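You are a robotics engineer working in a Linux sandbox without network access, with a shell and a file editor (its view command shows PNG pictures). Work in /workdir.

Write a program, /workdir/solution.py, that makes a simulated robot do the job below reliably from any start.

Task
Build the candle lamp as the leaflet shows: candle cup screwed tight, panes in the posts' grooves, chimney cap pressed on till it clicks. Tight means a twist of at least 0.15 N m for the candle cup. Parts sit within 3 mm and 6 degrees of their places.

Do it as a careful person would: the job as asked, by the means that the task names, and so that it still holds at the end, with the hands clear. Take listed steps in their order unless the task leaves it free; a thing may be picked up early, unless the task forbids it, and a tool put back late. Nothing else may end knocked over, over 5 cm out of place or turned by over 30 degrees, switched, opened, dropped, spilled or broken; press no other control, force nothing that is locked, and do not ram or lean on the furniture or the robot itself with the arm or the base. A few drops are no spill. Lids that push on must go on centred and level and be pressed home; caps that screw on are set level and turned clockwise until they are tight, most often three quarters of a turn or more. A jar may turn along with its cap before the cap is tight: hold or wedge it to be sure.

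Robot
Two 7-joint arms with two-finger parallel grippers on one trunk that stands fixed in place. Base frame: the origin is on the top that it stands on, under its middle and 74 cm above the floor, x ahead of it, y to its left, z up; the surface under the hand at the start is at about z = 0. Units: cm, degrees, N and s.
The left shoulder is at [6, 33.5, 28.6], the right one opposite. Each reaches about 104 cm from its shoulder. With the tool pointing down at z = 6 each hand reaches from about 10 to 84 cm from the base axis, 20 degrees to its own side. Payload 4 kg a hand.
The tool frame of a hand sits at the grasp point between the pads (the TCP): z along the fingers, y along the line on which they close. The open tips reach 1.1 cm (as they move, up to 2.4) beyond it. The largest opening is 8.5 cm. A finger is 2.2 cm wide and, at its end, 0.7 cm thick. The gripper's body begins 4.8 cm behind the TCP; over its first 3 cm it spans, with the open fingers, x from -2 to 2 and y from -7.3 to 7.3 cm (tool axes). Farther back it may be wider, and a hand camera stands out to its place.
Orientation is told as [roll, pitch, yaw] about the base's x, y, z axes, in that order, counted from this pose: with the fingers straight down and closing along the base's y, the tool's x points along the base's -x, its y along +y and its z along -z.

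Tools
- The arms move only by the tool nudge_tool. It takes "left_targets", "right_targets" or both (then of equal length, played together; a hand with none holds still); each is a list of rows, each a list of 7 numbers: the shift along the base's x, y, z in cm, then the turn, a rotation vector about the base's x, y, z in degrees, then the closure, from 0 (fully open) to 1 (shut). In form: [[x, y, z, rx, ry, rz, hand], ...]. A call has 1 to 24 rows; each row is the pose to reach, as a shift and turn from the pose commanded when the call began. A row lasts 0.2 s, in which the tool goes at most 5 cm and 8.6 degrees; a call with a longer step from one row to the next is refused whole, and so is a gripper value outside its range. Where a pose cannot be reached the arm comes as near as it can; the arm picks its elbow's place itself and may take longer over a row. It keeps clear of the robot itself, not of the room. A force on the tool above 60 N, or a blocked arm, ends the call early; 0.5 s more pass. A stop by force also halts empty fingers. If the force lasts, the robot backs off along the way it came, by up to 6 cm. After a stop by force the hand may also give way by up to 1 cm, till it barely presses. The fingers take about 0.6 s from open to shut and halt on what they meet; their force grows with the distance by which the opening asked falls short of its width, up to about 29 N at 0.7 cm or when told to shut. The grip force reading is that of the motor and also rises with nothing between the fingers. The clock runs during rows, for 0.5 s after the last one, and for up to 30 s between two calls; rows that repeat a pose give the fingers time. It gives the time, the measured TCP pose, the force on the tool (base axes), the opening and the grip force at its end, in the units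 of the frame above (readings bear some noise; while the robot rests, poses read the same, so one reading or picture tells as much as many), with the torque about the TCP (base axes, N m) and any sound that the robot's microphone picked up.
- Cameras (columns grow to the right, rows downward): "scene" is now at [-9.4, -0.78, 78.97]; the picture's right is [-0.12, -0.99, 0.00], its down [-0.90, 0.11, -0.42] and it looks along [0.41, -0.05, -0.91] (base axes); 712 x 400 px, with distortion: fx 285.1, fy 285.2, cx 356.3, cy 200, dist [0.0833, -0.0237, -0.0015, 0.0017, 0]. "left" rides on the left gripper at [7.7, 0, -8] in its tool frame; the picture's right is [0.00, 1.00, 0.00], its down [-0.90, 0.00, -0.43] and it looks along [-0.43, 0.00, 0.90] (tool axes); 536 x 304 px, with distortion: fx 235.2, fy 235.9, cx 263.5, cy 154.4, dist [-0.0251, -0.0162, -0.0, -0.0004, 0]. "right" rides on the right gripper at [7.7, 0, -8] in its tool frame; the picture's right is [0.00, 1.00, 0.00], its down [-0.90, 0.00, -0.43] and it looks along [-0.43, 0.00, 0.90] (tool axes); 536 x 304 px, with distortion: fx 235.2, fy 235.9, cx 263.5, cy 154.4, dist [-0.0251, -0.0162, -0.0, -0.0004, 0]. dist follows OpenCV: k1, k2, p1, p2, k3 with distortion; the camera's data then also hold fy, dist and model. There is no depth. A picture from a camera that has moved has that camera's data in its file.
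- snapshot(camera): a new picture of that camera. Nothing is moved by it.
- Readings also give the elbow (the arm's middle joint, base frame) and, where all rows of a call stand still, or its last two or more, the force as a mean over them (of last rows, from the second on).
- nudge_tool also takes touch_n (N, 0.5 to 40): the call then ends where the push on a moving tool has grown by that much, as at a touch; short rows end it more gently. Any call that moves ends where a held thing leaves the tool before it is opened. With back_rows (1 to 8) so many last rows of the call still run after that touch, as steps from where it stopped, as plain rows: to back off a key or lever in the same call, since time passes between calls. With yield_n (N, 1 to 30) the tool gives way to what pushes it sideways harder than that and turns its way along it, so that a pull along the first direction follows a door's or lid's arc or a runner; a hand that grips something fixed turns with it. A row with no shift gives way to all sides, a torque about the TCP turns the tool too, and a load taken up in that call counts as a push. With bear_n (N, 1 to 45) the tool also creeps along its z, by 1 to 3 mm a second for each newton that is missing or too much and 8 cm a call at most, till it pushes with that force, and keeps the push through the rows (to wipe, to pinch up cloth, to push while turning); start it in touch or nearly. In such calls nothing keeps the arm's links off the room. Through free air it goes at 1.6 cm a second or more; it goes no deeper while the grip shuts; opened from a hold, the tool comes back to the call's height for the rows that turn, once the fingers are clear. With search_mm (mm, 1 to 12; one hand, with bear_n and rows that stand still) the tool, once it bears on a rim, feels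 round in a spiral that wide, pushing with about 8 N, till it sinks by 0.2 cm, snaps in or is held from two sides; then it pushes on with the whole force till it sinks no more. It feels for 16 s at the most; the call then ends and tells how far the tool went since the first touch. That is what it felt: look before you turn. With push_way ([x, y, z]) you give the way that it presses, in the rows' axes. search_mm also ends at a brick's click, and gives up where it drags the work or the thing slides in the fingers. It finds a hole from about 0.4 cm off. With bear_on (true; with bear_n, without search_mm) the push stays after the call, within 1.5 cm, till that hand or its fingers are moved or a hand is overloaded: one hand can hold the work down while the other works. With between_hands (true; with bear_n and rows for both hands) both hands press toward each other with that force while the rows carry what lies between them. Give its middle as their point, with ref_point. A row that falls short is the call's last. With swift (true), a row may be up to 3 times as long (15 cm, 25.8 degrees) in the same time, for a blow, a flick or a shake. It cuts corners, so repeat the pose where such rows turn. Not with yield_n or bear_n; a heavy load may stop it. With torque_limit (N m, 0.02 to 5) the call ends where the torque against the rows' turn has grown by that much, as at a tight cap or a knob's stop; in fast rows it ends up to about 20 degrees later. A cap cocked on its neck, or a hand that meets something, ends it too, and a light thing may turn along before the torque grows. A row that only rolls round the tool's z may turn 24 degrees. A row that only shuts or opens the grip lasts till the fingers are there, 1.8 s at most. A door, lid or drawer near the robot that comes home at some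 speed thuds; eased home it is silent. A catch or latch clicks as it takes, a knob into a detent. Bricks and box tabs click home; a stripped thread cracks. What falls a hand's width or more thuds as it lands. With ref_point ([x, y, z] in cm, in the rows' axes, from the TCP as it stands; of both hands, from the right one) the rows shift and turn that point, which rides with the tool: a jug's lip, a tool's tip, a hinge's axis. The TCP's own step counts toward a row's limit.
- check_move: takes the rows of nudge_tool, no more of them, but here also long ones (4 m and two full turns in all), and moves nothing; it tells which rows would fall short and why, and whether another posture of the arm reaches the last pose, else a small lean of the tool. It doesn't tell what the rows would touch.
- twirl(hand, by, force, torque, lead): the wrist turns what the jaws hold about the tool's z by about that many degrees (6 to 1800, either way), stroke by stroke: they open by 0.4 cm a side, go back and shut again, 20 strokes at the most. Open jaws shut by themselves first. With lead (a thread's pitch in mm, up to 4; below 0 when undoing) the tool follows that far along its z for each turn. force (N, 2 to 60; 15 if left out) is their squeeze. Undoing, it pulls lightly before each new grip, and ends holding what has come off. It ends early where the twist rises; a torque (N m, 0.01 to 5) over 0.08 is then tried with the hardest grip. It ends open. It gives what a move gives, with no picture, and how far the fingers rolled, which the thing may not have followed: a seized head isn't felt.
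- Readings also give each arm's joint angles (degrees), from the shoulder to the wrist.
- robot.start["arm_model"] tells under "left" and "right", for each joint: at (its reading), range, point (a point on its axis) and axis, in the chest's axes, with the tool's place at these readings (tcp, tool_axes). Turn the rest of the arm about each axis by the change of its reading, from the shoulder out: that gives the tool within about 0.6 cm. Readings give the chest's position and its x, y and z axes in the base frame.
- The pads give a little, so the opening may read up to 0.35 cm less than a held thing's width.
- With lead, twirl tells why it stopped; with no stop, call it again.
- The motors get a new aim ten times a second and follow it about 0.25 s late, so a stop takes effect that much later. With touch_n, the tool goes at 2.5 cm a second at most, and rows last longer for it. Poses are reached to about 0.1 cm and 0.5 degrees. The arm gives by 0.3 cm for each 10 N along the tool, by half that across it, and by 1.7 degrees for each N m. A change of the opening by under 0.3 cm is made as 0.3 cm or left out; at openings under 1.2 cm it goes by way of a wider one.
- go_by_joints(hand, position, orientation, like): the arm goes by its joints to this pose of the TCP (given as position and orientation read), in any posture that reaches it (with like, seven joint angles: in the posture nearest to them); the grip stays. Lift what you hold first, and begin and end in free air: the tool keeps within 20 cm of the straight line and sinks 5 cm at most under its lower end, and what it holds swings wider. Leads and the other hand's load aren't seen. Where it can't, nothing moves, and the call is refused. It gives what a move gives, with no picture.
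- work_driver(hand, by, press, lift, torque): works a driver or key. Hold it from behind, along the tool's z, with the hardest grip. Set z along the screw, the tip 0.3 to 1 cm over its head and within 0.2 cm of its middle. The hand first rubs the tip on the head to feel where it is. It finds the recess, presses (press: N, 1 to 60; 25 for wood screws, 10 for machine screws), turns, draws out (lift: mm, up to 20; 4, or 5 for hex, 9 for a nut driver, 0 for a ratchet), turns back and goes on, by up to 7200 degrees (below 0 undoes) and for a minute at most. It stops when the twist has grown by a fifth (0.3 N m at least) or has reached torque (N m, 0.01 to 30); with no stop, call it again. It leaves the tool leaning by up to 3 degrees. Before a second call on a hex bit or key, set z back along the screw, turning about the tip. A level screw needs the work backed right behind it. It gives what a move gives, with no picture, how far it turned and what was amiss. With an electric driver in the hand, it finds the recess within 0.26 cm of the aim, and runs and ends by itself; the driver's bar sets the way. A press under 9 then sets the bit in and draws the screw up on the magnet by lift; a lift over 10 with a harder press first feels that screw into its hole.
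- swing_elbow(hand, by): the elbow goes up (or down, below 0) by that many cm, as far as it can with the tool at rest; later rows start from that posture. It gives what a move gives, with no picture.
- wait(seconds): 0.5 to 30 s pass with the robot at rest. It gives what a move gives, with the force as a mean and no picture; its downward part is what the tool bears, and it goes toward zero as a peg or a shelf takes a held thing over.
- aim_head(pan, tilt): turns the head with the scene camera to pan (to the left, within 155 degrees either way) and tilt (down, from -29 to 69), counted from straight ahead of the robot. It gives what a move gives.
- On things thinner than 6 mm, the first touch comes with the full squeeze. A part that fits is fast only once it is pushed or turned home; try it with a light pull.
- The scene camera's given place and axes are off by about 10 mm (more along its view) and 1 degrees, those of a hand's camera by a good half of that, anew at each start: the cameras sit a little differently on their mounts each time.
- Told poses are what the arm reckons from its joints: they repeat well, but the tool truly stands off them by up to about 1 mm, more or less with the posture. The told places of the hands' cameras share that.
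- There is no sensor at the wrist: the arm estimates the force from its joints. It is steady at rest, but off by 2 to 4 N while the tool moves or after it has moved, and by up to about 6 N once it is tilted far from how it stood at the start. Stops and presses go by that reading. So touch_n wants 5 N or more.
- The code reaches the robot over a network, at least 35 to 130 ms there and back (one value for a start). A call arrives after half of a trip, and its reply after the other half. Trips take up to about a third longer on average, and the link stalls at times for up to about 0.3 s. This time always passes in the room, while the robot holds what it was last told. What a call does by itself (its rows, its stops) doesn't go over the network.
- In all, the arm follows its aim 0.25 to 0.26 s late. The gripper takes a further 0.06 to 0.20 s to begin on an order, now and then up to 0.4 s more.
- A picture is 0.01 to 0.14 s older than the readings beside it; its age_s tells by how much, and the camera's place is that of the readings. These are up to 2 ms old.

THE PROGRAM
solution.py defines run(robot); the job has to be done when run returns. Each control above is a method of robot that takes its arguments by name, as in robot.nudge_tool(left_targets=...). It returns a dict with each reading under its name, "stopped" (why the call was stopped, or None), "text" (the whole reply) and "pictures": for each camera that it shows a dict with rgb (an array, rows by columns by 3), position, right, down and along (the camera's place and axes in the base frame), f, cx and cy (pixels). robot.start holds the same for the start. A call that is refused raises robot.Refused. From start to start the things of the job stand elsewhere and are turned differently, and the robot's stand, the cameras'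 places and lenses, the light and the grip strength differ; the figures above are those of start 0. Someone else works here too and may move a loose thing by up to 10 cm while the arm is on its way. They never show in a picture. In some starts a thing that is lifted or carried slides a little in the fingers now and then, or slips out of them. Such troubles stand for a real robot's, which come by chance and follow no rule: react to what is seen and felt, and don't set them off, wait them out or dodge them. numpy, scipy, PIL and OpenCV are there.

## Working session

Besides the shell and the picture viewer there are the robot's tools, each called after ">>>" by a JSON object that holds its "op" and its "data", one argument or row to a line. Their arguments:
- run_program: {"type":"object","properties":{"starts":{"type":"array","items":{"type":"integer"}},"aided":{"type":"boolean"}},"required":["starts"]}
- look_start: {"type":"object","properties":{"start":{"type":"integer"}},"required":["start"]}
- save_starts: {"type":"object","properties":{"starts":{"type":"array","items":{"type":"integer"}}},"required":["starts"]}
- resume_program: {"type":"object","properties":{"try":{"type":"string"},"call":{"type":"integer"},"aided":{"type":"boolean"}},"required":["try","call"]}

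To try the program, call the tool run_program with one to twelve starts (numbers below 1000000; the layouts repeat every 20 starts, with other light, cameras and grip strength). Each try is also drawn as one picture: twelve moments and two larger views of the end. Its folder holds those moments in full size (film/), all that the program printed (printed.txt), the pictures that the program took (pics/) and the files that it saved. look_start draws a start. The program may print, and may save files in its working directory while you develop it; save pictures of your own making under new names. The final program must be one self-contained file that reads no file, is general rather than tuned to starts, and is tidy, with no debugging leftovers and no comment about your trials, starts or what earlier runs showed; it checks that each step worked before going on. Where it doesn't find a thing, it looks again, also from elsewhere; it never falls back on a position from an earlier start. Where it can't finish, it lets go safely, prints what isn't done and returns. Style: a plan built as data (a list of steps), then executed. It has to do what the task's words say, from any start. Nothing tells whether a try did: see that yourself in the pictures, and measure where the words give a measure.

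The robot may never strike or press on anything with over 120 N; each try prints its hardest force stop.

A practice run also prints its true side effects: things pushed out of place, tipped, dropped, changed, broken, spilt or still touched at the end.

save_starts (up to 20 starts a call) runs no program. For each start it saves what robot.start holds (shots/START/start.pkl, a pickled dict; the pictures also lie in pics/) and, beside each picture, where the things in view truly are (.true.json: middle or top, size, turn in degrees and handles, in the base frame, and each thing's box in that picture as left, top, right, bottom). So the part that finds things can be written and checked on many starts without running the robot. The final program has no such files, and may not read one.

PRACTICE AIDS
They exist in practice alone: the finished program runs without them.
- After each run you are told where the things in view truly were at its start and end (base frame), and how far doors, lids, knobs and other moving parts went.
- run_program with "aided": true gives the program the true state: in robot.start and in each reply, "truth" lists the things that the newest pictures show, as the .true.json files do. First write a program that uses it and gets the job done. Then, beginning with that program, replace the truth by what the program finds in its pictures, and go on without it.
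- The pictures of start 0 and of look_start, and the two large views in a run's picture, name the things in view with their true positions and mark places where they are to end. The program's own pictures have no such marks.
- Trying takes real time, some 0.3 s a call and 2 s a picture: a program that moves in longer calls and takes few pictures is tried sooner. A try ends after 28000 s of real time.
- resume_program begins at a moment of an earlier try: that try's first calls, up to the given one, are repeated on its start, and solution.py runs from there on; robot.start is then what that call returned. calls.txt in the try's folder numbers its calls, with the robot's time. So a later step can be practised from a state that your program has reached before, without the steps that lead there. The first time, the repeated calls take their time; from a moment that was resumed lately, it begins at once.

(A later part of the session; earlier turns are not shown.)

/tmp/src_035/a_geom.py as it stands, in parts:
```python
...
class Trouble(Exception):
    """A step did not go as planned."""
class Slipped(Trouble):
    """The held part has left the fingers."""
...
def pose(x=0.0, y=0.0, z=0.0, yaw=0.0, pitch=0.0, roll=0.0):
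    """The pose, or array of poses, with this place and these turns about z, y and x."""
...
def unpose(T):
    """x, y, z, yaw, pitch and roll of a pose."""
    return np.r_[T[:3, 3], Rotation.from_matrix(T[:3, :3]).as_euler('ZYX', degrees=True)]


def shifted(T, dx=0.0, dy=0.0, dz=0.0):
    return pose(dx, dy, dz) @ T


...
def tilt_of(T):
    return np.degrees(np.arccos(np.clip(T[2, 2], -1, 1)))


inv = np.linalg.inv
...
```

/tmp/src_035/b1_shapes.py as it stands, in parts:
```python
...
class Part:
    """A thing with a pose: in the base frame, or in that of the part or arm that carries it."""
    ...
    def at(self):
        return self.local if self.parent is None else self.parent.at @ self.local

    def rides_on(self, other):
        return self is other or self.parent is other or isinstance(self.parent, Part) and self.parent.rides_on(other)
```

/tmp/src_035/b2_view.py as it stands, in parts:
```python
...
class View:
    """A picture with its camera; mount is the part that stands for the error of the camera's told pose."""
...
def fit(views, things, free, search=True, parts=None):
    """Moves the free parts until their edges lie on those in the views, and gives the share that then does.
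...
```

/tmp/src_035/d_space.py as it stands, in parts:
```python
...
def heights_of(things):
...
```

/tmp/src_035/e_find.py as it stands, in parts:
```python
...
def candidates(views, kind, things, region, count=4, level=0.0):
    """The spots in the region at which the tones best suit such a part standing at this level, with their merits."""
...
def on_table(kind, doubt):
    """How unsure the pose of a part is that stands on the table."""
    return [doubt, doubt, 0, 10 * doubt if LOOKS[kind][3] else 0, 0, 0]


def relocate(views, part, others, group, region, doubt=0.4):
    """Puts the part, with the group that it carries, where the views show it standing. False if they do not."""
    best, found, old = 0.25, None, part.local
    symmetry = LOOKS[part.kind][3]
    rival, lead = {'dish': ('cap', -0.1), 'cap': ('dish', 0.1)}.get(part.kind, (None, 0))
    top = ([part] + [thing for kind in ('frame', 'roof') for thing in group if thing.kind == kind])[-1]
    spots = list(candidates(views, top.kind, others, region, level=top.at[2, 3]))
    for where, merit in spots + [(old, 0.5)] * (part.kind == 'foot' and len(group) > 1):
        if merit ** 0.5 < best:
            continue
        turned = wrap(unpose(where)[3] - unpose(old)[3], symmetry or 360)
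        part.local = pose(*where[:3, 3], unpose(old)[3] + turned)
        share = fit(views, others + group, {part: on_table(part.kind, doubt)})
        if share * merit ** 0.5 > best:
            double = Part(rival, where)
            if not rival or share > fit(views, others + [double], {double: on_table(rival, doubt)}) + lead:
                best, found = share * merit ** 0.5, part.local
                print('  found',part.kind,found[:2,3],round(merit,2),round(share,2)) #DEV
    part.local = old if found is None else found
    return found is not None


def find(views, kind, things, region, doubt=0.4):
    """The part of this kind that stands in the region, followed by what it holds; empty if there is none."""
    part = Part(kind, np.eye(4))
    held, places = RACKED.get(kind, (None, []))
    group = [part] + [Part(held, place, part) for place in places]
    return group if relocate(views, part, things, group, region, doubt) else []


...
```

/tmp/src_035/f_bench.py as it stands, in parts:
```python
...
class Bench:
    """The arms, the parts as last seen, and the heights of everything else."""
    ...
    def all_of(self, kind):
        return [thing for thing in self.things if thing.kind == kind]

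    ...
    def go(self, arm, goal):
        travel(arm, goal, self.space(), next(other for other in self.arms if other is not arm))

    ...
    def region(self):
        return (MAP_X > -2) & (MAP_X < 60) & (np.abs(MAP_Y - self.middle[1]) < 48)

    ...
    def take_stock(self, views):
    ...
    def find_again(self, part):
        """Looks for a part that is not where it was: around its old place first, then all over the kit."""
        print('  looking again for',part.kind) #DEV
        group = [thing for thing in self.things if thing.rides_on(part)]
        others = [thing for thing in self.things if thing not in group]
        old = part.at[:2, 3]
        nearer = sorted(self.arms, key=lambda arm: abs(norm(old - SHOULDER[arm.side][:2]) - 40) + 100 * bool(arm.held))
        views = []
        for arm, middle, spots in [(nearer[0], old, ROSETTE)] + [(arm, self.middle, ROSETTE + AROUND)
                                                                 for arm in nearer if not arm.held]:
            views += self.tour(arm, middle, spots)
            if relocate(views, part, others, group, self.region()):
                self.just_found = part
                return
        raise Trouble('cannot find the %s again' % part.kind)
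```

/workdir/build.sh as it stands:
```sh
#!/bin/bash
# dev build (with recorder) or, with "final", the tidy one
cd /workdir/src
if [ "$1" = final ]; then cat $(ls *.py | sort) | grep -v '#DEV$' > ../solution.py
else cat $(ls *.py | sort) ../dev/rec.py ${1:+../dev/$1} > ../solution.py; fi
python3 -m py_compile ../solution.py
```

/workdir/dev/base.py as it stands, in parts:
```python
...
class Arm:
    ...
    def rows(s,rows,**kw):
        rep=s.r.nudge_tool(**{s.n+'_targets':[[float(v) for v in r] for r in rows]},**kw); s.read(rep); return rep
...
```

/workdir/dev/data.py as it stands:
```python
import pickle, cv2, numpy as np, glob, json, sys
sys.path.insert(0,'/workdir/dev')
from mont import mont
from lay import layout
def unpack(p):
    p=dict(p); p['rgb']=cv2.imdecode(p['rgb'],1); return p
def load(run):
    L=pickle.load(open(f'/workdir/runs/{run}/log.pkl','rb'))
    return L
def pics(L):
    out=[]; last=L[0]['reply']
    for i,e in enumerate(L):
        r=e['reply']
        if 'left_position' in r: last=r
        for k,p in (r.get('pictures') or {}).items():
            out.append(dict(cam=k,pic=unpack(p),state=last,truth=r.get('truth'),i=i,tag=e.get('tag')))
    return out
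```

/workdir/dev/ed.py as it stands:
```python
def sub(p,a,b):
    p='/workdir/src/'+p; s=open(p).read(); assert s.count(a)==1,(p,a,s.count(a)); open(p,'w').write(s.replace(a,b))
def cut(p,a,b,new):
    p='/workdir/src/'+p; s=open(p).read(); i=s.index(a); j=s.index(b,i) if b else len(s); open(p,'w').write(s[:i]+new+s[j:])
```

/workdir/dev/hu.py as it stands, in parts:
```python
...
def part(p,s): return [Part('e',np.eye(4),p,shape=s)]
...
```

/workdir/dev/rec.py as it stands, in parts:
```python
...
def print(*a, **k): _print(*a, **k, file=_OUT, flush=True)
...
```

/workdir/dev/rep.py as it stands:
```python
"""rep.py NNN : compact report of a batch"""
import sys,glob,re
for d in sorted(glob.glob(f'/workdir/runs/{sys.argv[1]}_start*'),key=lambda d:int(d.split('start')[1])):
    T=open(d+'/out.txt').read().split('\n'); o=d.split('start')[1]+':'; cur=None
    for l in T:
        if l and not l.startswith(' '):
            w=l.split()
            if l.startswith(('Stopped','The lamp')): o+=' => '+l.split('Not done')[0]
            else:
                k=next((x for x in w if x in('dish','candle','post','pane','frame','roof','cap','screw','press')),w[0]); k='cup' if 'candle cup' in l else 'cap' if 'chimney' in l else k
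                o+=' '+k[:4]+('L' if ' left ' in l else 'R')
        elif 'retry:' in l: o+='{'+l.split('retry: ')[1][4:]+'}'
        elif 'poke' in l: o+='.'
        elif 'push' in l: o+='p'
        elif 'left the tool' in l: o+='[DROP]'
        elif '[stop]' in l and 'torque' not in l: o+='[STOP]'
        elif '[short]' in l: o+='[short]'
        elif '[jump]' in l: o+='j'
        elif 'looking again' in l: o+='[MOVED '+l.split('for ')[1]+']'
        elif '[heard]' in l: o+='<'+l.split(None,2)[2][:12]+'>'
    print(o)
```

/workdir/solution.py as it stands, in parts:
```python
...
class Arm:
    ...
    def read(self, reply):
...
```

View /tmp/s204.png

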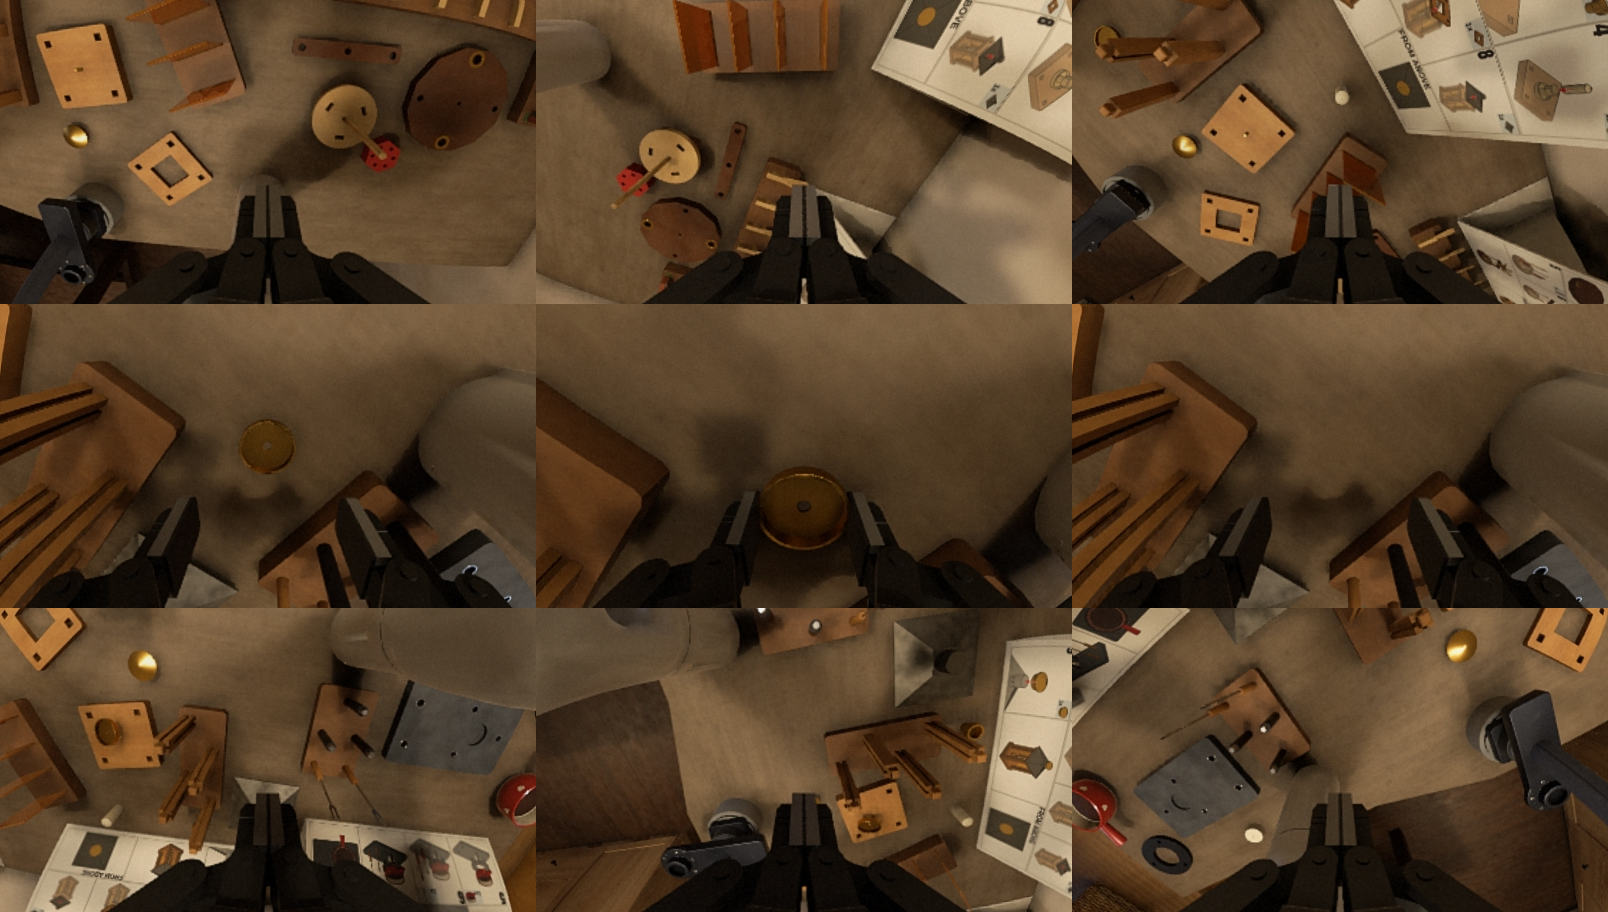

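```bash
cd /workdir/dev && cat > e46.py <<'E'
from ed import *
E='e_find.py'
sub(E,"level=top.at[2, 3]))","level=(inv(old) @ top.at)[2, 3]))")
sub(E,'''def find(views, kind''','''def find_fallen(views, part, things, lamp):
    """Puts the part where the views show it lying on the lamp, as it may after a slip. False if they do not."""
    best, found, old, heights = 0.4, None, part.local, heights_of(lamp)
    level, doubt = heights.max() - 0.7, np.add(on_table(part.kind, 0.4), [0, 0, 0.5, 0, 9, 9])
    for where, _ in candidates(views, part.kind, [], heights > 0, 2, level):
        part.local = shifted(where, dz=level)
        share = fit(views, things, {part: doubt})
        print('  fallen?', part.kind, unpose(part.local), round(share, 2)) #DEV
        if share > best and tilt_of(part.local) < 30:
            best, found = share, part.local
    part.local = old if found is None else found
    return found is not None


def find(views, kind''')
F='f_bench.py'
sub(F,'around its old place first, then all over the kit."""','around its old place, all over the kit, then on the lamp."""')
cut(F,"            if relocate(views, part, others, group","        raise Trouble('cannot find the %s again'",'''            if relocate(views, part, others, group, self.region()):
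                self.just_found = part
                return
        lamp = [thing for thing in others if thing.rides_on(self.foot)]
        if not (lamp and group == [part] and find_fallen(views, part, self.things, lamp)):
    ''')
E
python3 e46.py && tail -22 ../src/f_bench.py && cat > fall.py <<'E'
from lib import *
import json,glob
from PIL import Image
d='/workdir/runs/035_start204/pics/'
M={k:Part('mount',np.eye(4)) for k in ('left','right')}; V=[]
C=np.eye(4); C[:3,:3]=Rotation.from_matrix(np.array([[0,1,0],[-.902,0,-.43],[-.43,0,.902]]).T).as_matrix(); C[:3,3]=[7.7,0,-8]
for f in sorted(glob.glob(d+'*.png')):
    n,c=f[len(d):-4].split('_'); j=json.load(open(f[:-3]+'json'))
    if c=='scene' or int(n)==0 or j['position'][2]<35: continue
    j['rgb']=np.array(Image.open(f).convert('RGB')); v=View(j,M[c]); v=View(j,M[c],(v.told@inv(C),0.0)); v.n=int(n); V.append(v)
b=Bench.__new__(Bench); b.middle=np.array([29,-3.]); b.arms=[type('A',(),dict(mount=m))() for m in M.values()]
b.take_stock([v for v in V if v.n<50])
dish=b.all_of('dish')[0]; lamp=[b.foot]; later=[v for v in V if v.n>60]; print(len(later),unpose(dish.at))
for k in range(0,80,16):
    old=dish.local; t=time.time(); print(find_fallen(later[k:k+16],dish,b.things,lamp),(dish.at@pose(z=.45))[:3,3],tilt_of(dish.at),time.time()-t); keep=dish.local; dish.local=old
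for kind in ('cup','candle','cap','frame','roof'):
    p=b.all_of(kind)[0]; old=p.local; print(kind,find_fallen(later[:16],p,b.things,lamp)); p.local=old
print('bare foot',find_fallen([v for v in V if v.n<50],dish,b.things,lamp))
E
python3 fall.py | grep -v 'found\|grooves'
```

```text
        firm = [thing for thing in things if thing.kind in ('foot', 'frame', 'post rack')]
        fit(views, things, cameras | {thing: on_table(thing.kind, 0.3) for thing in firm}, search=False)
        for part in self.all_of('pane'):
            fit(views, things, {part: [0.06, 0.05, 0, 0.5, 0, 1.5]}, search=False)

    def find_again(self, part):
        """Looks for a part that is not where it was: around its old place, all over the kit, then on the lamp."""
        print('  looking again for',part.kind) #DEV
        group = [thing for thing in self.things if thing.rides_on(part)]
        others = [thing for thing in self.things if thing not in group]
        old = part.at[:2, 3]
        nearer = sorted(self.arms, key=lambda arm: abs(norm(old - SHOULDER[arm.side][:2]) - 40) + 100 * bool(arm.held))
        views = []
        for arm, middle, spots in [(nearer[0], old, ROSETTE)] + [(arm, self.middle, ROSETTE + AROUND)
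                                                                 for arm in nearer if not arm.held]:
            views += self.tour(arm, middle, spots)
            if relocate(views, part, others, group, self.region()):
                self.just_found = part
                return
        lamp = [thing for thing in others if thing.rides_on(self.foot)]
        if not (lamp and group == [part] and find_fallen(views, part, self.things, lamp)):
            raise Trouble('cannot find the %s again' % part.kind)
102 [17.62 20.74  0.    0.    0.    0.  ]
  fallen? dish [25.72 -4.28  2.28  0.   -6.63  7.28] 0.57
True [25.67 -4.34  2.72] 9.834331981619385 0.5677351951599121
  fallen? dish [ 25.76  -4.23   2.66   0.   -10.17  18.99] 0.64
True [25.69 -4.37  3.08] 21.454479900496498 0.5850956439971924
  fallen? dish [ 25.75  -4.23   2.6   -0.   -10.42  18.87] 0.65
True [25.67 -4.38  3.02] 21.46099158053528 0.5560224056243896
  fallen? dish [25.71 -4.27  2.4   0.   -3.45  9.12] 0.59
True [25.68 -4.34  2.84] 9.745673362652411 0.5680816173553467
  fallen? dish [25.75 -4.24  2.5   0.   -9.32 13.79] 0.57
True [25.68 -4.35  2.93] 16.59521954932022 0.5617616176605225
  fallen? cup [ 26.37  -3.65   1.94   0.   -12.95  -3.85] 0.26
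cup False
candle False
  fallen? cap [25.78 -4.23  1.77  0.   -6.76  6.57] 0.66
cap True
  fallen? frame [26.84 -2.95  0.76 10.69  0.21  0.05] 0.8
frame True
roof False
bare foot False
```

```bash
cd /workdir && cat > dev/xfall.py <<'E'
_put = put; _rs = np.random.default_rng(int(time.time()))
_FALL = {'dish': (1.7, 3.0), 'frame': (0.7, 1.5), 'roof': (1.2, 1.5)}
def put(bench, arm, base, seat, how):
    kind = arm.held.kind
    if kind in _FALL:
        r, h = _FALL.pop(kind); a = _rs.uniform(0, 6.3)
        bench.go(arm, shifted(base.at @ seat @ inv(inv(arm.at) @ arm.held.at), r * np.cos(a), r * np.sin(a), h))
        print('   FALL', kind, a)
        raise Slipped('the %s was let go as a test' % kind)
    return _put(bench, arm, base, seat, how)
E
./build.sh xfall.py
```

```text
(no output)
```

>>> {"op": "run_program", "data": {
  "starts": [44,48,52,57],
  "aided": true
}}

```text
start 44: the program ran to its end; ended at 1078 s after 558 calls; force stops 0; side effects: none; picture: runs/036_start44/film.png
truly, at the start (base frame, cm): lamp foot middle [26.9, -3.0, 1.7], turned -79.0 degrees; drip dish middle [17.7, 20.7, 0.5], turned 25.0 degrees; lamp candle middle [43.6, -6.3, 2.5], turned 71.0 degrees; grooved post middle [22.1, 8.9, 8.2], turned 90.0 degrees; grooved post middle [27.1, 13.0, 8.2], turned -180.0 degrees; grooved post middle [32.1, 9.0, 8.2], turned 90.0 degrees; grooved post middle [37.1, 13.0, 8.2], turned 90.0 degrees; amber pane middle [26.3, -23.5, 6.9], turned -66.0 degrees; amber pane middle [31.1, -21.4, 6.9], turned -66.0 degrees; amber pane middle [35.5, -19.5, 6.9], turned -66.0 degrees; amber pane middle [40.1, -17.5, 6.9], turned -66.0 degrees; lamp top frame middle [9.7, -15.4, 0.6], turned -50.0 degrees; lamp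 roof middle [38.5, 22.8, 3.3], turned -92.0 degrees; candle cup middle [44.3, 10.8, 1.5], turned 82.0 degrees; chimney cap middle [15.0, 1.2, 1.1], turned 4.0 degrees; lamp leaflet middle [59.2, 2.5, 13.3], turned -91.0 degrees
truly, at the end (base frame, cm): lamp foot middle [26.9, -3.2, 1.7], turned -105.0 degrees; grooved post middle [21.8, -6.1, 7.8], turned -15.0 degrees; grooved post middle [24.0, 1.8, 7.8], turned -104.0 degrees; amber pane middle [22.9, -2.2, 7.7], turned -106.0 degrees; lamp roof middle [26.9, -3.3, 17.2], turned 165.0 degrees; chimney cap middle [26.9, -3.3, 20.6], turned -11.0 degrees; fondue fork middle [26.6, 35.8, 9.3], turned -90.0 degrees; fondue fork middle [26.6, 30.2, 9.3], turned -90.0 degrees; fondue leaflet middle [49.5, 53.0, 13.3], turned -90.0 degrees; warmer leg middle [21.1, 35.8, 5.6], turned -90.0 degrees; warmer leg middle [21.1, 30.2, 5.6], turned -90.0 degrees; post holder middle [29.6, 11.0, 1.2], turned -90.0 degrees; warmer leg middle [15.6, 33.0, 5.6], turned -90.0 degrees; pane holder middle [33.2, -20.5, 1.4], turned -67.0 degrees; fork holder middle [21.1, 33.0, 1.3], turned -90.0 degrees; lamp leaflet middle [59.2, 2.5, 13.3], turned -91.0 degrees

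start 48: the program ran to its end; ended at 956 s after 502 calls; force stops 0; side effects: none; picture: runs/036_start48/film.png
truly, at the start (base frame, cm): lamp foot middle [30.1, -7.6, 1.7], turned -95.0 degrees; drip dish middle [17.9, 14.2, 0.5], turned -173.0 degrees; lamp candle middle [19.4, -4.9, 2.5], turned 126.0 degrees; grooved post middle [21.0, 2.6, 8.2], turned 90.0 degrees; grooved post middle [26.0, 6.6, 8.2], turned 180.0 degrees; grooved post middle [31.0, 2.6, 8.2], turned 90.0 degrees; grooved post middle [36.0, 6.6, 8.2], turned 90.0 degrees; amber pane middle [22.7, -20.5, 6.9], turned -93.0 degrees; amber pane middle [27.9, -20.8, 6.9], turned -93.0 degrees; amber pane middle [32.7, -21.1, 6.9], turned -93.0 degrees; amber pane middle [37.7, -21.3, 6.9], turned -93.0 degrees; lamp top frame middle [18.2, -33.7, 0.6], turned -176.0 degrees; lamp roof middle [37.9, 17.1, 3.3], turned -93.0 degrees; candle cup middle [16.0, -19.5, 1.5], turned -110.0 degrees; chimney cap middle [13.8, -9.8, 1.1], turned -86.0 degrees; lamp leaflet middle [56.7, 0.7, 13.3], turned -91.0 degrees
truly, at the end (base frame, cm): lamp foot middle [30.1, -7.7, 1.7], turned -102.0 degrees; grooved post middle [25.3, -10.8, 7.8], turned -12.0 degrees; grooved post middle [33.3, -12.6, 7.8], turned 77.0 degrees; grooved post middle [27.0, -2.8, 7.8], turned -102.0 degrees; grooved post middle [35.0, -4.5, 7.8], turned 168.0 degrees; amber pane middle [34.2, -8.6, 7.7], turned -102.0 degrees; amber pane middle [29.3, -11.7, 7.7], turned 167.0 degrees; amber pane middle [26.1, -6.8, 7.7], turned 78.0 degrees; lamp top frame middle [30.2, -7.7, 14.1], turned 78.0 degrees; lamp roof middle [30.3, -7.7, 17.2], turned 168.0 degrees; chimney cap middle [30.3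, -7.7, 20.7], turned -97.0 degrees; carousel vane middle [44.3, -45.8, 2.9], turned 0.0 degrees; post holder middle [28.5, 4.6, 1.2], turned -90.0 degrees; pane holder middle [30.3, -20.9, 1.4], turned -93.0 degrees; carousel platter middle [24.0, -49.0, 9.3], turned -90.0 degrees; carousel vane middle [44.3, -52.1, 2.9], turned 0.0 degrees

start 52: the program ran to its end; ended at 1030 s after 533 calls; force stops 0; side effects: none; picture: runs/036_start52/film.png
truly, at the start (base frame, cm): lamp foot middle [29.5, -8.0, 1.7], turned -90.0 degrees; drip dish middle [44.3, -0.6, 0.5], turned -91.0 degrees; lamp candle middle [45.2, -33.1, 2.5], turned -172.0 degrees; grooved post middle [19.7, 2.2, 8.2], turned 87.0 degrees; grooved post middle [24.9, 5.9, 8.2], turned 177.0 degrees; grooved post middle [29.7, 1.7, 8.2], turned 87.0 degrees; grooved post middle [34.9, 5.4, 8.2], turned 87.0 degrees; amber pane middle [22.3, -19.8, 6.9], turned -93.0 degrees; amber pane middle [27.5, -20.1, 6.9], turned -93.0 degrees; amber pane middle [32.3, -20.3, 6.9], turned -93.0 degrees; amber pane middle [37.3, -20.6, 6.9], turned -93.0 degrees; lamp top frame middle [23.1, -35.7, 0.6], turned -92.0 degrees; lamp roof middle [37.5, 17.8, 3.3], turned -86.0 degrees; candle cup middle [44.0, 7.3, 1.5], turned -158.0 degrees; chimney cap middle [42.3, -10.9, 1.1], turned -76.0 degrees; lamp leaflet middle [59.9, -6.7, 13.3], turned -89.0 degrees
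truly, at the end (base frame, cm): lamp foot middle [29.8, -7.7, 1.7], turned -109.0 degrees; grooved post middle [24.6, -10.3, 7.8], turned -19.0 degrees; grooved post middle [32.3, -12.9, 7.8], turned 70.0 degrees; grooved post middle [27.2, -2.5, 7.8], turned -109.0 degrees; grooved post middle [34.9, -5.1, 7.8], turned 162.0 degrees; amber pane middle [33.7, -9.0, 7.7], turned -108.0 degrees; amber pane middle [28.4, -11.6, 7.7], turned 162.0 degrees; amber pane middle [25.9, -6.4, 7.7], turned 71.0 degrees; lamp top frame middle [29.7, -7.7, 14.1], turned 71.0 degrees; lamp roof middle [29.7, -7.7, 17.2], turned 162.0 degrees; chimney cap middle [29.7, -7.7, 20.7], turned -98.0 degrees; carousel platter middle [24.0, -49.0, 9.3], turned -90.0 degrees; post holder middle [27.3, 3.9, 1.2], turned -93.0 degrees; pane holder middle [29.8, -20.2, 1.4], turned -93.0 degrees; carousel hub middle [17.7, -58.0, 1.3], turned -90.0 degrees; platter holder middle [24.0, -49.0, 1.2], turned -90.0 degrees

start 57: the program ran to its end; ended at 1018 s after 528 calls; force stops 0; side effects: none; picture: runs/036_start57/film.png
truly, at the start (base frame, cm): lamp foot middle [29.5, -8.0, 1.7], turned -90.0 degrees; drip dish middle [42.8, -2.2, 0.5], turned 44.0 degrees; lamp candle middle [9.9, -0.2, 2.5], turned 26.0 degrees; grooved post middle [19.5, 1.8, 8.2], turned 89.0 degrees; grooved post middle [24.5, 5.7, 8.2], turned 179.0 degrees; grooved post middle [29.5, 1.6, 8.2], turned 89.0 degrees; grooved post middle [34.5, 5.6, 8.2], turned 89.0 degrees; amber pane middle [15.2, -20.5, 6.9], turned -89.0 degrees; amber pane middle [20.4, -20.4, 6.9], turned -89.0 degrees; amber pane middle [25.2, -20.3, 6.9], turned -89.0 degrees; amber pane middle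 [30.2, -20.2, 6.9], turned -89.0 degrees; lamp top frame middle [20.6, -36.1, 0.6], turned -3.0 degrees; lamp roof middle [37.7, 18.6, 3.3], turned -96.0 degrees; candle cup middle [40.7, -18.6, 1.5], turned 168.0 degrees; chimney cap middle [11.4, 11.0, 1.1], turned 129.0 degrees; lamp leaflet middle [59.4, -8.0, 13.3], turned -90.0 degrees
truly, at the end (base frame, cm): lamp foot middle [29.5, -8.0, 1.7], turned -121.0 degrees; grooved post middle [23.9, -9.4, 7.8], turned -30.0 degrees; grooved post middle [30.9, -13.6, 7.8], turned 59.0 degrees; grooved post middle [28.1, -2.3, 7.8], turned -121.0 degrees; amber pane middle [26.0, -5.8, 7.7], turned 59.0 degrees; lamp roof middle [29.6, -8.0, 17.2], turned 149.0 degrees; chimney cap middle [29.6, -8.0, 20.6], turned 98.0 degrees; fondue leaflet middle [49.5, 48.0, 13.3], turned -90.0 degrees; fondue fork middle [26.6, 30.8, 9.3], turned -90.0 degrees; fondue fork middle [26.6, 25.2, 9.3], turned -90.0 degrees; warmer leg middle [21.1, 30.8, 5.6], turned -90.0 degrees; post holder middle [27.0, 3.7, 1.2], turned -91.0 degrees; pane holder middle [22.7, -20.3, 1.4], turned -89.0 degrees; warmer leg middle [21.1, 25.2, 5.6], turned -90.0 degrees; warmer leg middle [15.6, 28.0, 5.6], turned -90.0 degrees; lamp leaflet middle [59.4, -8.0, 13.3], turned -90.0 degrees
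```

```bash
cd /workdir && python3 dev/rep.py 036; for s in 44 48 52 57; do echo == $s; grep 'fallen\|FALL' runs/036_start$s/out.txt; done; for s in 44 57; do sed -n '/^screw/,/^candle in/p' runs/036_start$s/out.txt; done
```

```text
44: dishR{dish was let go as a test} dishR dishR[MOVED dish]j{dish has moved} dishR dishR. cupLj. screL candL. postL. postL. postL. postL.. paneL. paneL. paneL. paneL.{pane does not look seated} paneR paneL. framL{frame was let go as a test} framR framL[MOVED frame]jj{frame has moved} framR framL. roofR{roof was let go as a test} roofR roofR[MOVED roof]j{roof has moved} roofR roofL.p capR. presR<snap> => The lamp is built.
48: dishR{dish was let go as a test} dishR dishR[MOVED dish]jj{dish has moved} dishR dishL. cupL. screL candL. postL. postL. postL. postL. paneL. paneL. paneL. paneR. framL{frame was let go as a test} framR framL[MOVED frame]{frame has moved} framR framL. roofR{roof was let go as a test} roofR roofR[MOVED roof]j{roof has moved} roofR roofL. capL. presL<snap> => The lamp is built.
52: dishL{dish was let go as a test} dishR dishL[MOVED dish]{dish has moved} dishR dishL. cupL. screL candR. postL. postL. postL. postL. paneL. paneL. paneL. paneR.{pane does not look seated} paneR paneL. framL{frame was let go as a test} framR framL[MOVED frame]{frame has moved} framR framL. roofR{roof was let go as a test} roofR roofR[MOVED roof]jj{roof has moved} roofR roofL. capL.p presL<snap> => The lamp is built.
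57: dishL{dish was let go as a test} dishR dishL[MOVED dish]{dish has moved} dishR dishL. cupL{fingers miss the cup} cupR cupL[MOVED cup]{cup has moved} cupR cupR. screL candL. postL. postL. postL. postL.p paneL. paneL.. paneR. paneL. framL{frame was let go as a test} framR framL[MOVED frame]{frame has moved} framR framL. roofR{roof was let go as a test} roofR roofR[MOVED roof]jj{roof has moved} roofR roofL. capR. presR<snap> => The lamp is built.
== 44
   FALL dish 2.9230607057478513
  fallen? dish [ 25.29  -2.76   2.62   0.   -18.41  -7.65] 0.61
   FALL frame 0.5432008667651388
  fallen? frame [27.53 -2.96 14.58 74.46 -0.1  -0.19] 0.67
   FALL roof 0.4989139064321678
  fallen? roof [27.75 -2.93 14.67 74.73  0.11 -0.08] 0.51
== 48
   FALL dish 0.46960585165265895
  fallen? dish [31.55 -6.84  2.58  0.   20.68 -3.98] 0.61
   FALL frame 0.13712735260433948
  fallen? frame [31.33 -5.75 14.36 72.92 -7.96  0.56] 0.7
   FALL roof 4.993512442132639
  fallen? roof [30.3  -8.81 14.63 77.67  0.1  -0.04] 0.53
== 52
   FALL dish 0.46960585165265895
  fallen? dish [30.99 -7.22  2.61 -0.   20.12 -7.09] 0.62
   FALL frame 0.13712735260433948
  fallen? frame [30.45 -7.56 14.59 71.61 -0.02 -0.03] 0.82
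   FALL roof 4.993512442132639
  fallen? roof [30.06 -8.8  14.67 71.41  0.17 -0.03] 0.62
== 57
   FALL dish 0.46960585165265895
  fallen? dish [31.03 -7.31  2.63 -0.   19.51 -6.53] 0.59
   FALL frame 0.13712735260433948
  fallen? frame [30.27 -8.   14.59 59.12 -0.16 -0.15] 0.67
   FALL roof 4.993512442132639
  fallen? roof [29.89 -9.2  14.65 58.58  0.02  0.02] 0.53
screw left 22 [  26.75   -3.23    6.18 -117.45    0.      0.  ] 266.1
   sight foot 0.79 [-0.02  0.   -0.02]
   grip 2.67
   stroke 168.0 False [2.1 2.9 4.6] 2.67 -0.05
   grip 2.65
   stroke 336.0 False [0.1 1.3 5.6] 2.65 -0.06
   grip 2.65
   stroke 504.0 False [1.4 2.7 7.3] 2.65 -0.04
   grip 2.67
   stroke 672.0 False [3.  0.3 5.2] 2.65 -0.08
   grip 2.67
   stroke 840.0 False [-1.4 -0.3  6.3] 2.67 -0.02
   grip 2.6
   stroke 1008.0 False [3.4 5.5 8.3] 2.6 -0.04
   grip 2.67
   stroke 1032.0 False [1.7 2.6 7.6] 2.67 0.05
   grip 2.67
   stroke 1032.0 False [ 1.1  2.8 11.2] 2.6 -0.28
   grip 2.67
   stroke 1032.0 True [0.2 2.6 8.5] 2.67 -0.2
   grip 2.6
   stroke 1032.0 True [1.3 0.4 8. ] 2.67 -0.1
   grip 2.65
   stroke 1032.0 False [3.  0.2 7.9] 2.6 -0.49
   grip 2.67
   stroke 1032.0 True [1.8 1.1 5.6] 2.67 -0.2
   grip 2.67
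   stroke 1032.0 True [ 0.8 -0.4  8.9] 2.67 -0.22
   grip 2.67
   stroke 1032.0 True [1.2 0.7 8.1] 2.67 -0.14
   sight foot 0.73 [  0.05  -0.05 -26.02]
candle in the cup left 0.0 [43.63 -6.37  4.12  0.    0.    0.  ] 415.1
screw left 22 [  29.48   -7.96    6.18 -128.08    0.      0.  ] 250.4
   sight foot 0.81 [ 0.12 -0.05  0.02]
   grip 2.67
   stroke 168.0 False [-2.3  1.5  7.6] 2.67 -0.07
   grip 2.65
   stroke 336.0 False [-3.6  0.2  6.2] 2.65 -0.12
   grip 2.67
   stroke 504.0 False [-2.3 -1.1  4.3] 2.67 -0.13
   grip 2.67
   stroke 672.0 False [-1.8  0.5  4.4] 2.67 -0.11
   grip 2.65
   stroke 840.0 False [-2.4 -1.8  4.6] 2.65 -0.15
   grip 2.67
   stroke 1008.0 False [-2.5  2.2  7.4] 2.67 -0.06
   grip 2.65
   stroke 1032.0 False [-2.2  0.2  7.2] 2.65 -0.06
   grip 2.65
   stroke 1032.0 False [-3.5  3.4 14.1] 2.67 -0.18
   grip 2.65
   stroke 1032.0 True [-1.7  1.1  8.5] 2.65 -0.05
   grip 2.67
   stroke 1032.0 True [-1.7 -0.5  7.8] 2.65 -0.13
   grip 2.59
   stroke 1032.0 True [-1.6 -0.3  5.2] 2.65 -0.04
   sight foot 0.78 [  0.01  -0.02 -30.8 ]
candle in the cup left 10.1 [10.12 -0.2   4.09  0.   16.    0.  ] 367.2
```

```bash
cd /workdir/dev && cat > tw.py <<'E'
from lib import *
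for d in sys.argv[1:]:
    L=pickle.load(open('/workdir/runs/'+d+'/log.pkl','rb')); print(d); last=None
    I=[i for i,e in enumerate(L) if e.get('tag','').startswith('candle cup screwed') and e['kind']=='nudge_tool']
    for i in I[-34:]:
        e=L[i]; k=e['args']; s='left' if 'left_targets' in k else 'right'; r=e['reply']; rows=np.array(k[s+'_targets'])
        T={t['name']:t for t in r.get('truth') or []}
        print(i,len(rows),'turn %.0f grip %.1f'%(rows[-1,5],rows[-1,6]),'w',r[s+'_grip_width'],'ff',r[s+'_finger_force'],'Fz',r[s+'_contact_force'][2],'tw',r[s+'_wrist_torque'][2],'foot',T.get('lamp foot',{}).get('yaw'),'cup',T.get('candle cup',{}).get('yaw'),(r['stopped'] or '')[:40])
E
python3 tw.py 036_start57 036_start44
```

```text
036_start57
163 1 turn 0 grip 0.6 w 3.81 ff 0.1 Fz 0.9 tw -0.05 foot -91.0 cup -117.0 
164 22 turn 168 grip 0.6 w 3.81 ff 0.1 Fz -0.7 tw -0.01 foot -91.0 cup -117.0 
165 1 turn 0 grip 1.0 w 2.65 ff 41.7 Fz -0.3 tw -0.02 foot -90.0 cup -117.0 
166 3 turn -24 grip 1.0 w 2.65 ff 41.7 Fz 7.2 tw -0.05 foot -90.0 cup -141.0 
167 1 turn 0 grip 0.6 w 3.83 ff 0.1 Fz 1.1 tw -0.08 foot -90.0 cup -141.0 
168 4 turn 24 grip 0.6 w 3.83 ff 0.1 Fz 0.5 tw 0.0 foot -90.0 cup -141.0 
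169 1 turn 0 grip 1.0 w 2.65 ff 41.8 Fz 1.1 tw 0.0 foot -90.0 cup -141.0 
170 1 turn -8 grip 1.0 w 2.65 ff 41.6 Fz 7.6 tw -0.14 foot -90.0 cup -149.0 
171 1 turn -8 grip 1.0 w 2.65 ff 41.3 Fz 6.3 tw -0.09 foot -90.0 cup -157.0 
172 1 turn -8 grip 1.0 w 2.65 ff 42.0 Fz 9.6 tw 0.02 foot -90.0 cup -165.0 
173 1 turn -8 grip 1.0 w 2.65 ff 42.6 Fz 8.4 tw -0.07 foot -90.0 cup -173.0 
174 1 turn -8 grip 1.0 w 2.65 ff 41.9 Fz 10.3 tw 0.05 foot -90.0 cup 179.0 
175 1 turn -8 grip 1.0 w 2.65 ff 42.0 Fz 10.9 tw 0.15 foot -90.0 cup 171.0 
176 1 turn -8 grip 1.0 w 2.65 ff 42.3 Fz 11.5 tw 0.24 foot -90.0 cup 163.0 
177 1 turn -8 grip 1.0 w 2.65 ff 42.0 Fz 14.2 tw 0.39 foot -90.0 cup 157.0 
178 1 turn -8 grip 1.0 w 2.67 ff 41.8 Fz 14.1 tw 0.33 foot -91.0 cup 154.0 
179 1 turn 0 grip 0.6 w 3.75 ff 0.1 Fz 1.5 tw 0.01 foot -91.0 cup 153.0 
180 10 turn 72 grip 0.6 w 3.75 ff 0.1 Fz 0.6 tw -0.04 foot -91.0 cup 153.0 
181 1 turn 0 grip 1.0 w 2.65 ff 42.5 Fz 0.6 tw -0.06 foot -91.0 cup 154.0 
182 1 turn -8 grip 1.0 w 2.59 ff 41.6 Fz 6.8 tw 0.27 foot -94.0 cup 150.0 
183 1 turn -8 grip 1.0 w 2.65 ff 41.9 Fz 8.5 tw 0.32 foot -100.0 cup 144.0 
184 1 turn 0 grip 0.6 w 3.83 ff 0.1 Fz 0.4 tw -0.04 foot -100.0 cup 144.0 
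185 3 turn 16 grip 0.6 w 3.83 ff 0.0 Fz 2.2 tw -0.09 foot -100.0 cup 144.0 
186 1 turn 0 grip 1.0 w 2.67 ff 41.5 Fz 1.5 tw 0.0 foot -100.0 cup 144.0 
187 1 turn -8 grip 1.0 w 2.67 ff 41.1 Fz 7.4 tw 0.12 foot -101.0 cup 143.0 
188 1 turn -8 grip 1.0 w 2.59 ff 41.6 Fz 6.9 tw 0.35 foot -102.0 cup 141.0 
189 1 turn -8 grip 1.0 w 2.59 ff 42.5 Fz 8.4 tw 0.28 foot -108.0 cup 135.0 
190 1 turn -8 grip 1.0 w 2.65 ff 41.5 Fz 7.8 tw 0.45 foot -115.0 cup 128.0 
191 1 turn 0 grip 0.6 w 3.83 ff 0.1 Fz 0.4 tw 0.01 foot -115.0 cup 128.0 
192 5 turn 32 grip 0.6 w 3.83 ff 0.1 Fz 2.3 tw -0.02 foot -115.0 cup 128.0 
193 1 turn 0 grip 1.0 w 2.59 ff 41.7 Fz 1.5 tw -0.1 foot -115.0 cup 128.0 
194 1 turn -8 grip 1.0 w 2.65 ff 41.7 Fz 5.2 tw 0.36 foot -121.0 cup 122.0 
195 1 turn 0 grip 0.6 w 3.83 ff 0.1 Fz -0.8 tw -0.13 foot -121.0 cup 122.0 
196 4 turn 0 grip 0.6 w 3.83 ff 0.1 Fz 0.1 tw -0.06 foot -121.0 cup 122.0 
036_start44
185 1 turn 0 grip 1.0 w 2.65 ff 26.8 Fz 1.6 tw -0.03 foot -82.0 cup 72.0 
186 1 turn -8 grip 1.0 w 2.65 ff 26.3 Fz 8.7 tw 0.31 foot -82.0 cup 72.0 
187 1 turn -8 grip 1.0 w 2.67 ff 27.0 Fz 8.1 tw 0.2 foot -82.0 cup 72.0 
188 1 turn -8 grip 1.0 w 2.67 ff 26.4 Fz 7.7 tw 0.09 foot -82.0 cup 72.0 
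189 1 turn -8 grip 1.0 w 2.65 ff 26.7 Fz 5.6 tw 0.07 foot -82.0 cup 72.0 
190 1 turn -8 grip 1.0 w 2.65 ff 26.6 Fz 7.2 tw 0.22 foot -82.0 cup 72.0 
191 1 turn -8 grip 1.0 w 2.65 ff 26.9 Fz 8.6 tw 0.29 foot -89.0 cup 65.0 
192 1 turn -8 grip 1.0 w 2.67 ff 26.8 Fz 7.3 tw 0.23 foot -89.0 cup 64.0 
193 1 turn -8 grip 1.0 w 2.67 ff 26.6 Fz 6.9 tw 0.22 foot -89.0 cup 64.0 
194 1 turn -8 grip 1.0 w 2.6 ff 26.9 Fz 7.9 tw 0.12 foot -89.0 cup 64.0 
195 1 turn 0 grip 0.6 w 3.8 ff 0.0 Fz 1.5 tw -0.02 foot -89.0 cup 64.0 
196 10 turn 72 grip 0.6 w 3.8 ff 0.0 Fz 1.2 tw -0.09 foot -89.0 cup 64.0 
197 1 turn 0 grip 1.0 w 2.67 ff 27.1 Fz 1.0 tw -0.06 foot -89.0 cup 64.0 
198 1 turn -8 grip 1.0 w 2.65 ff 26.9 Fz 7.1 tw 0.0 foot -89.0 cup 64.0 
199 1 turn -8 grip 1.0 w 2.6 ff 27.0 Fz 8.3 tw 0.18 foot -90.0 cup 63.0 
200 1 turn -8 grip 1.0 w 2.65 ff 26.4 Fz 6.5 tw 0.34 foot -96.0 cup 57.0 
201 1 turn -8 grip 1.0 w 2.67 ff 26.8 Fz 5.6 tw 0.28 foot -96.0 cup 57.0 
202 1 turn 0 grip 0.6 w 3.8 ff 0.1 Fz -1.6 tw 0.12 foot -96.0 cup 57.0 
203 5 turn 32 grip 0.6 w 3.8 ff 0.1 Fz 0.5 tw 0.0 foot -95.0 cup 58.0 
204 1 turn 0 grip 1.0 w 2.67 ff 27.1 Fz 0.6 tw 0.01 foot -95.0 cup 58.0 
205 1 turn -8 grip 1.0 w 2.67 ff 27.0 Fz 6.1 tw 0.2 foot -97.0 cup 56.0 
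206 1 turn -8 grip 1.0 w 2.67 ff 26.1 Fz 5.9 tw 0.08 foot -97.0 cup 56.0 
207 1 turn -8 grip 1.0 w 2.6 ff 27.0 Fz 7.1 tw 0.13 foot -97.0 cup 54.0 
208 1 turn -8 grip 1.0 w 2.65 ff 26.8 Fz 8.2 tw 0.28 foot -97.0 cup 48.0 
209 1 turn -8 grip 1.0 w 2.65 ff 26.6 Fz 8.6 tw 0.33 foot -101.0 cup 41.0 
210 1 turn -8 grip 1.0 w 2.67 ff 27.0 Fz 8.9 tw 0.18 foot -101.0 cup 41.0 
211 1 turn 0 grip 0.6 w 3.75 ff 0.0 Fz 0.9 tw 0.0 foot -101.0 cup 41.0 
212 7 turn 48 grip 0.6 w 3.75 ff 0.1 Fz 0.4 tw -0.1 foot -101.0 cup 41.0 
213 1 turn 0 grip 1.0 w 2.67 ff 27.5 Fz 1.3 tw -0.12 foot -101.0 cup 41.0 
214 1 turn -8 grip 1.0 w 2.6 ff 26.5 Fz 7.0 tw 0.18 foot -101.0 cup 41.0 
215 1 turn -8 grip 1.0 w 2.65 ff 27.5 Fz 7.2 tw 0.21 foot -105.0 cup 36.0 
216 1 turn -8 grip 1.0 w 2.67 ff 26.8 Fz 8.1 tw 0.2 foot -105.0 cup 36.0 
217 1 turn 0 grip 0.6 w 3.8 ff 0.0 Fz 1.0 tw 0.0 foot -105.0 cup 36.0 
218 4 turn 0 grip 0.6 w 3.8 ff 0.0 Fz 0.8 tw -0.08 foot -105.0 cup 36.0 
```

```bash
cd /workdir && ./build.sh final && wc -l solution.py && awk 'length>120' solution.py | head; grep -n "DEV\|print(" solution.py; python3 -c "import ast;ast.parse(open('solution.py').read())"; diff /tmp/final_035.py solution.py
```

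```text
1573 solution.py
1560:            print('Starting over with "%s": %s.' % (steps[0].words, trouble))
1569:        print('The lamp is built.')
1571:        print('Stopped: %s. Not done: %s.' % (trouble, '; '.join(step.words for step in PLAN[done:])))
798c798
<     spots = list(candidates(views, top.kind, others, region, level=top.at[2, 3]))
---
>     spots = list(candidates(views, top.kind, others, region, level=(inv(old) @ top.at)[2, 3]))
812a813,825
> def find_fallen(views, part, things, lamp):
>     """Puts the part where the views show it lying on the lamp, as it may after a slip. False if they do not."""
>     best, found, old, heights = 0.4, None, part.local, heights_of(lamp)
>     level, doubt = heights.max() - 0.7, np.add(on_table(part.kind, 0.4), [0, 0, 0.5, 0, 9, 9])
>     for where, _ in candidates(views, part.kind, [], heights > 0, 2, level):
>         part.local = shifted(where, dz=level)
>         share = fit(views, things, {part: doubt})
>         if share > best and tilt_of(part.local) < 30:
>             best, found = share, part.local
>     part.local = old if found is None else found
>     return found is not None
> 
> 
979c992
<         """Looks for a part that is not where it was: around its old place first, then all over the kit."""
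---
>         """Looks for a part that is not where it was: around its old place, all over the kit, then on the lamp."""
991c1004,1006
<         raise Trouble('cannot find the %s again' % part.kind)
---
>         lamp = [thing for thing in others if thing.rides_on(self.foot)]
>         if not (lamp and group == [part] and find_fallen(views, part, self.things, lamp)):
>             raise Trouble('cannot find the %s again' % part.kind)
```

```bash
cd /workdir && ls src dev runs | head -100; cat build.sh
```

```text
dev:
al.py
al2.py
al3.py
arm2.py
base.py
cal.pkl
calls.py
data.py
e40.py
e41.py
e42.py
e43.py
e44.py
e45.py
e46.py
ed.py
ex1.py
ex2.py
ex3.py
ex4.py
fall.py
flip.py
flip2.py
g1.py
g2.py
g3.py
g4.py
g5.py
hb.py
he.py
he2.py
he3.py
he4.py
he5.py
he6.py
hlp.py
hp.py
hq.py
hr.py
hs.py
ht.py
hu.py
hv.py
hz.py
kin.py
lay.py
lib.py
ln.py
mont.py
p1.py
p10.py
p11.py
p12.py
p2.py
p3.py
p4.py
p5.py
p6.py
p7.py
p8.py
p9.py
pk.py
pn.py
pq.py
pr.py
ps.py
pt.py
pu.py
pu2.py
pu3.py
pv.py
pw.py
px.py
py1.py
py2.py
py3.py
py4.py
q1.py
q10.py
q11.py
q12.py
q13.py
q14.py
q15.py
q16.py
q17.py
q18.py
q19.py
q2.py
q20.py
q3.py
q4.py
q5.py
q6.py
q7.py
q8.py
q9.py
rec.py
rep.py
#!/bin/bash
# dev build (with recorder) or, with "final", the tidy one
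cd /workdir/src
if [ "$1" = final ]; then cat $(ls *.py | sort) | grep -v '#DEV$' > ../solution.py
else cat $(ls *.py | sort) ../dev/rec.py ${1:+../dev/$1} > ../solution.py; fi
python3 -m py_compile ../solution.py
```

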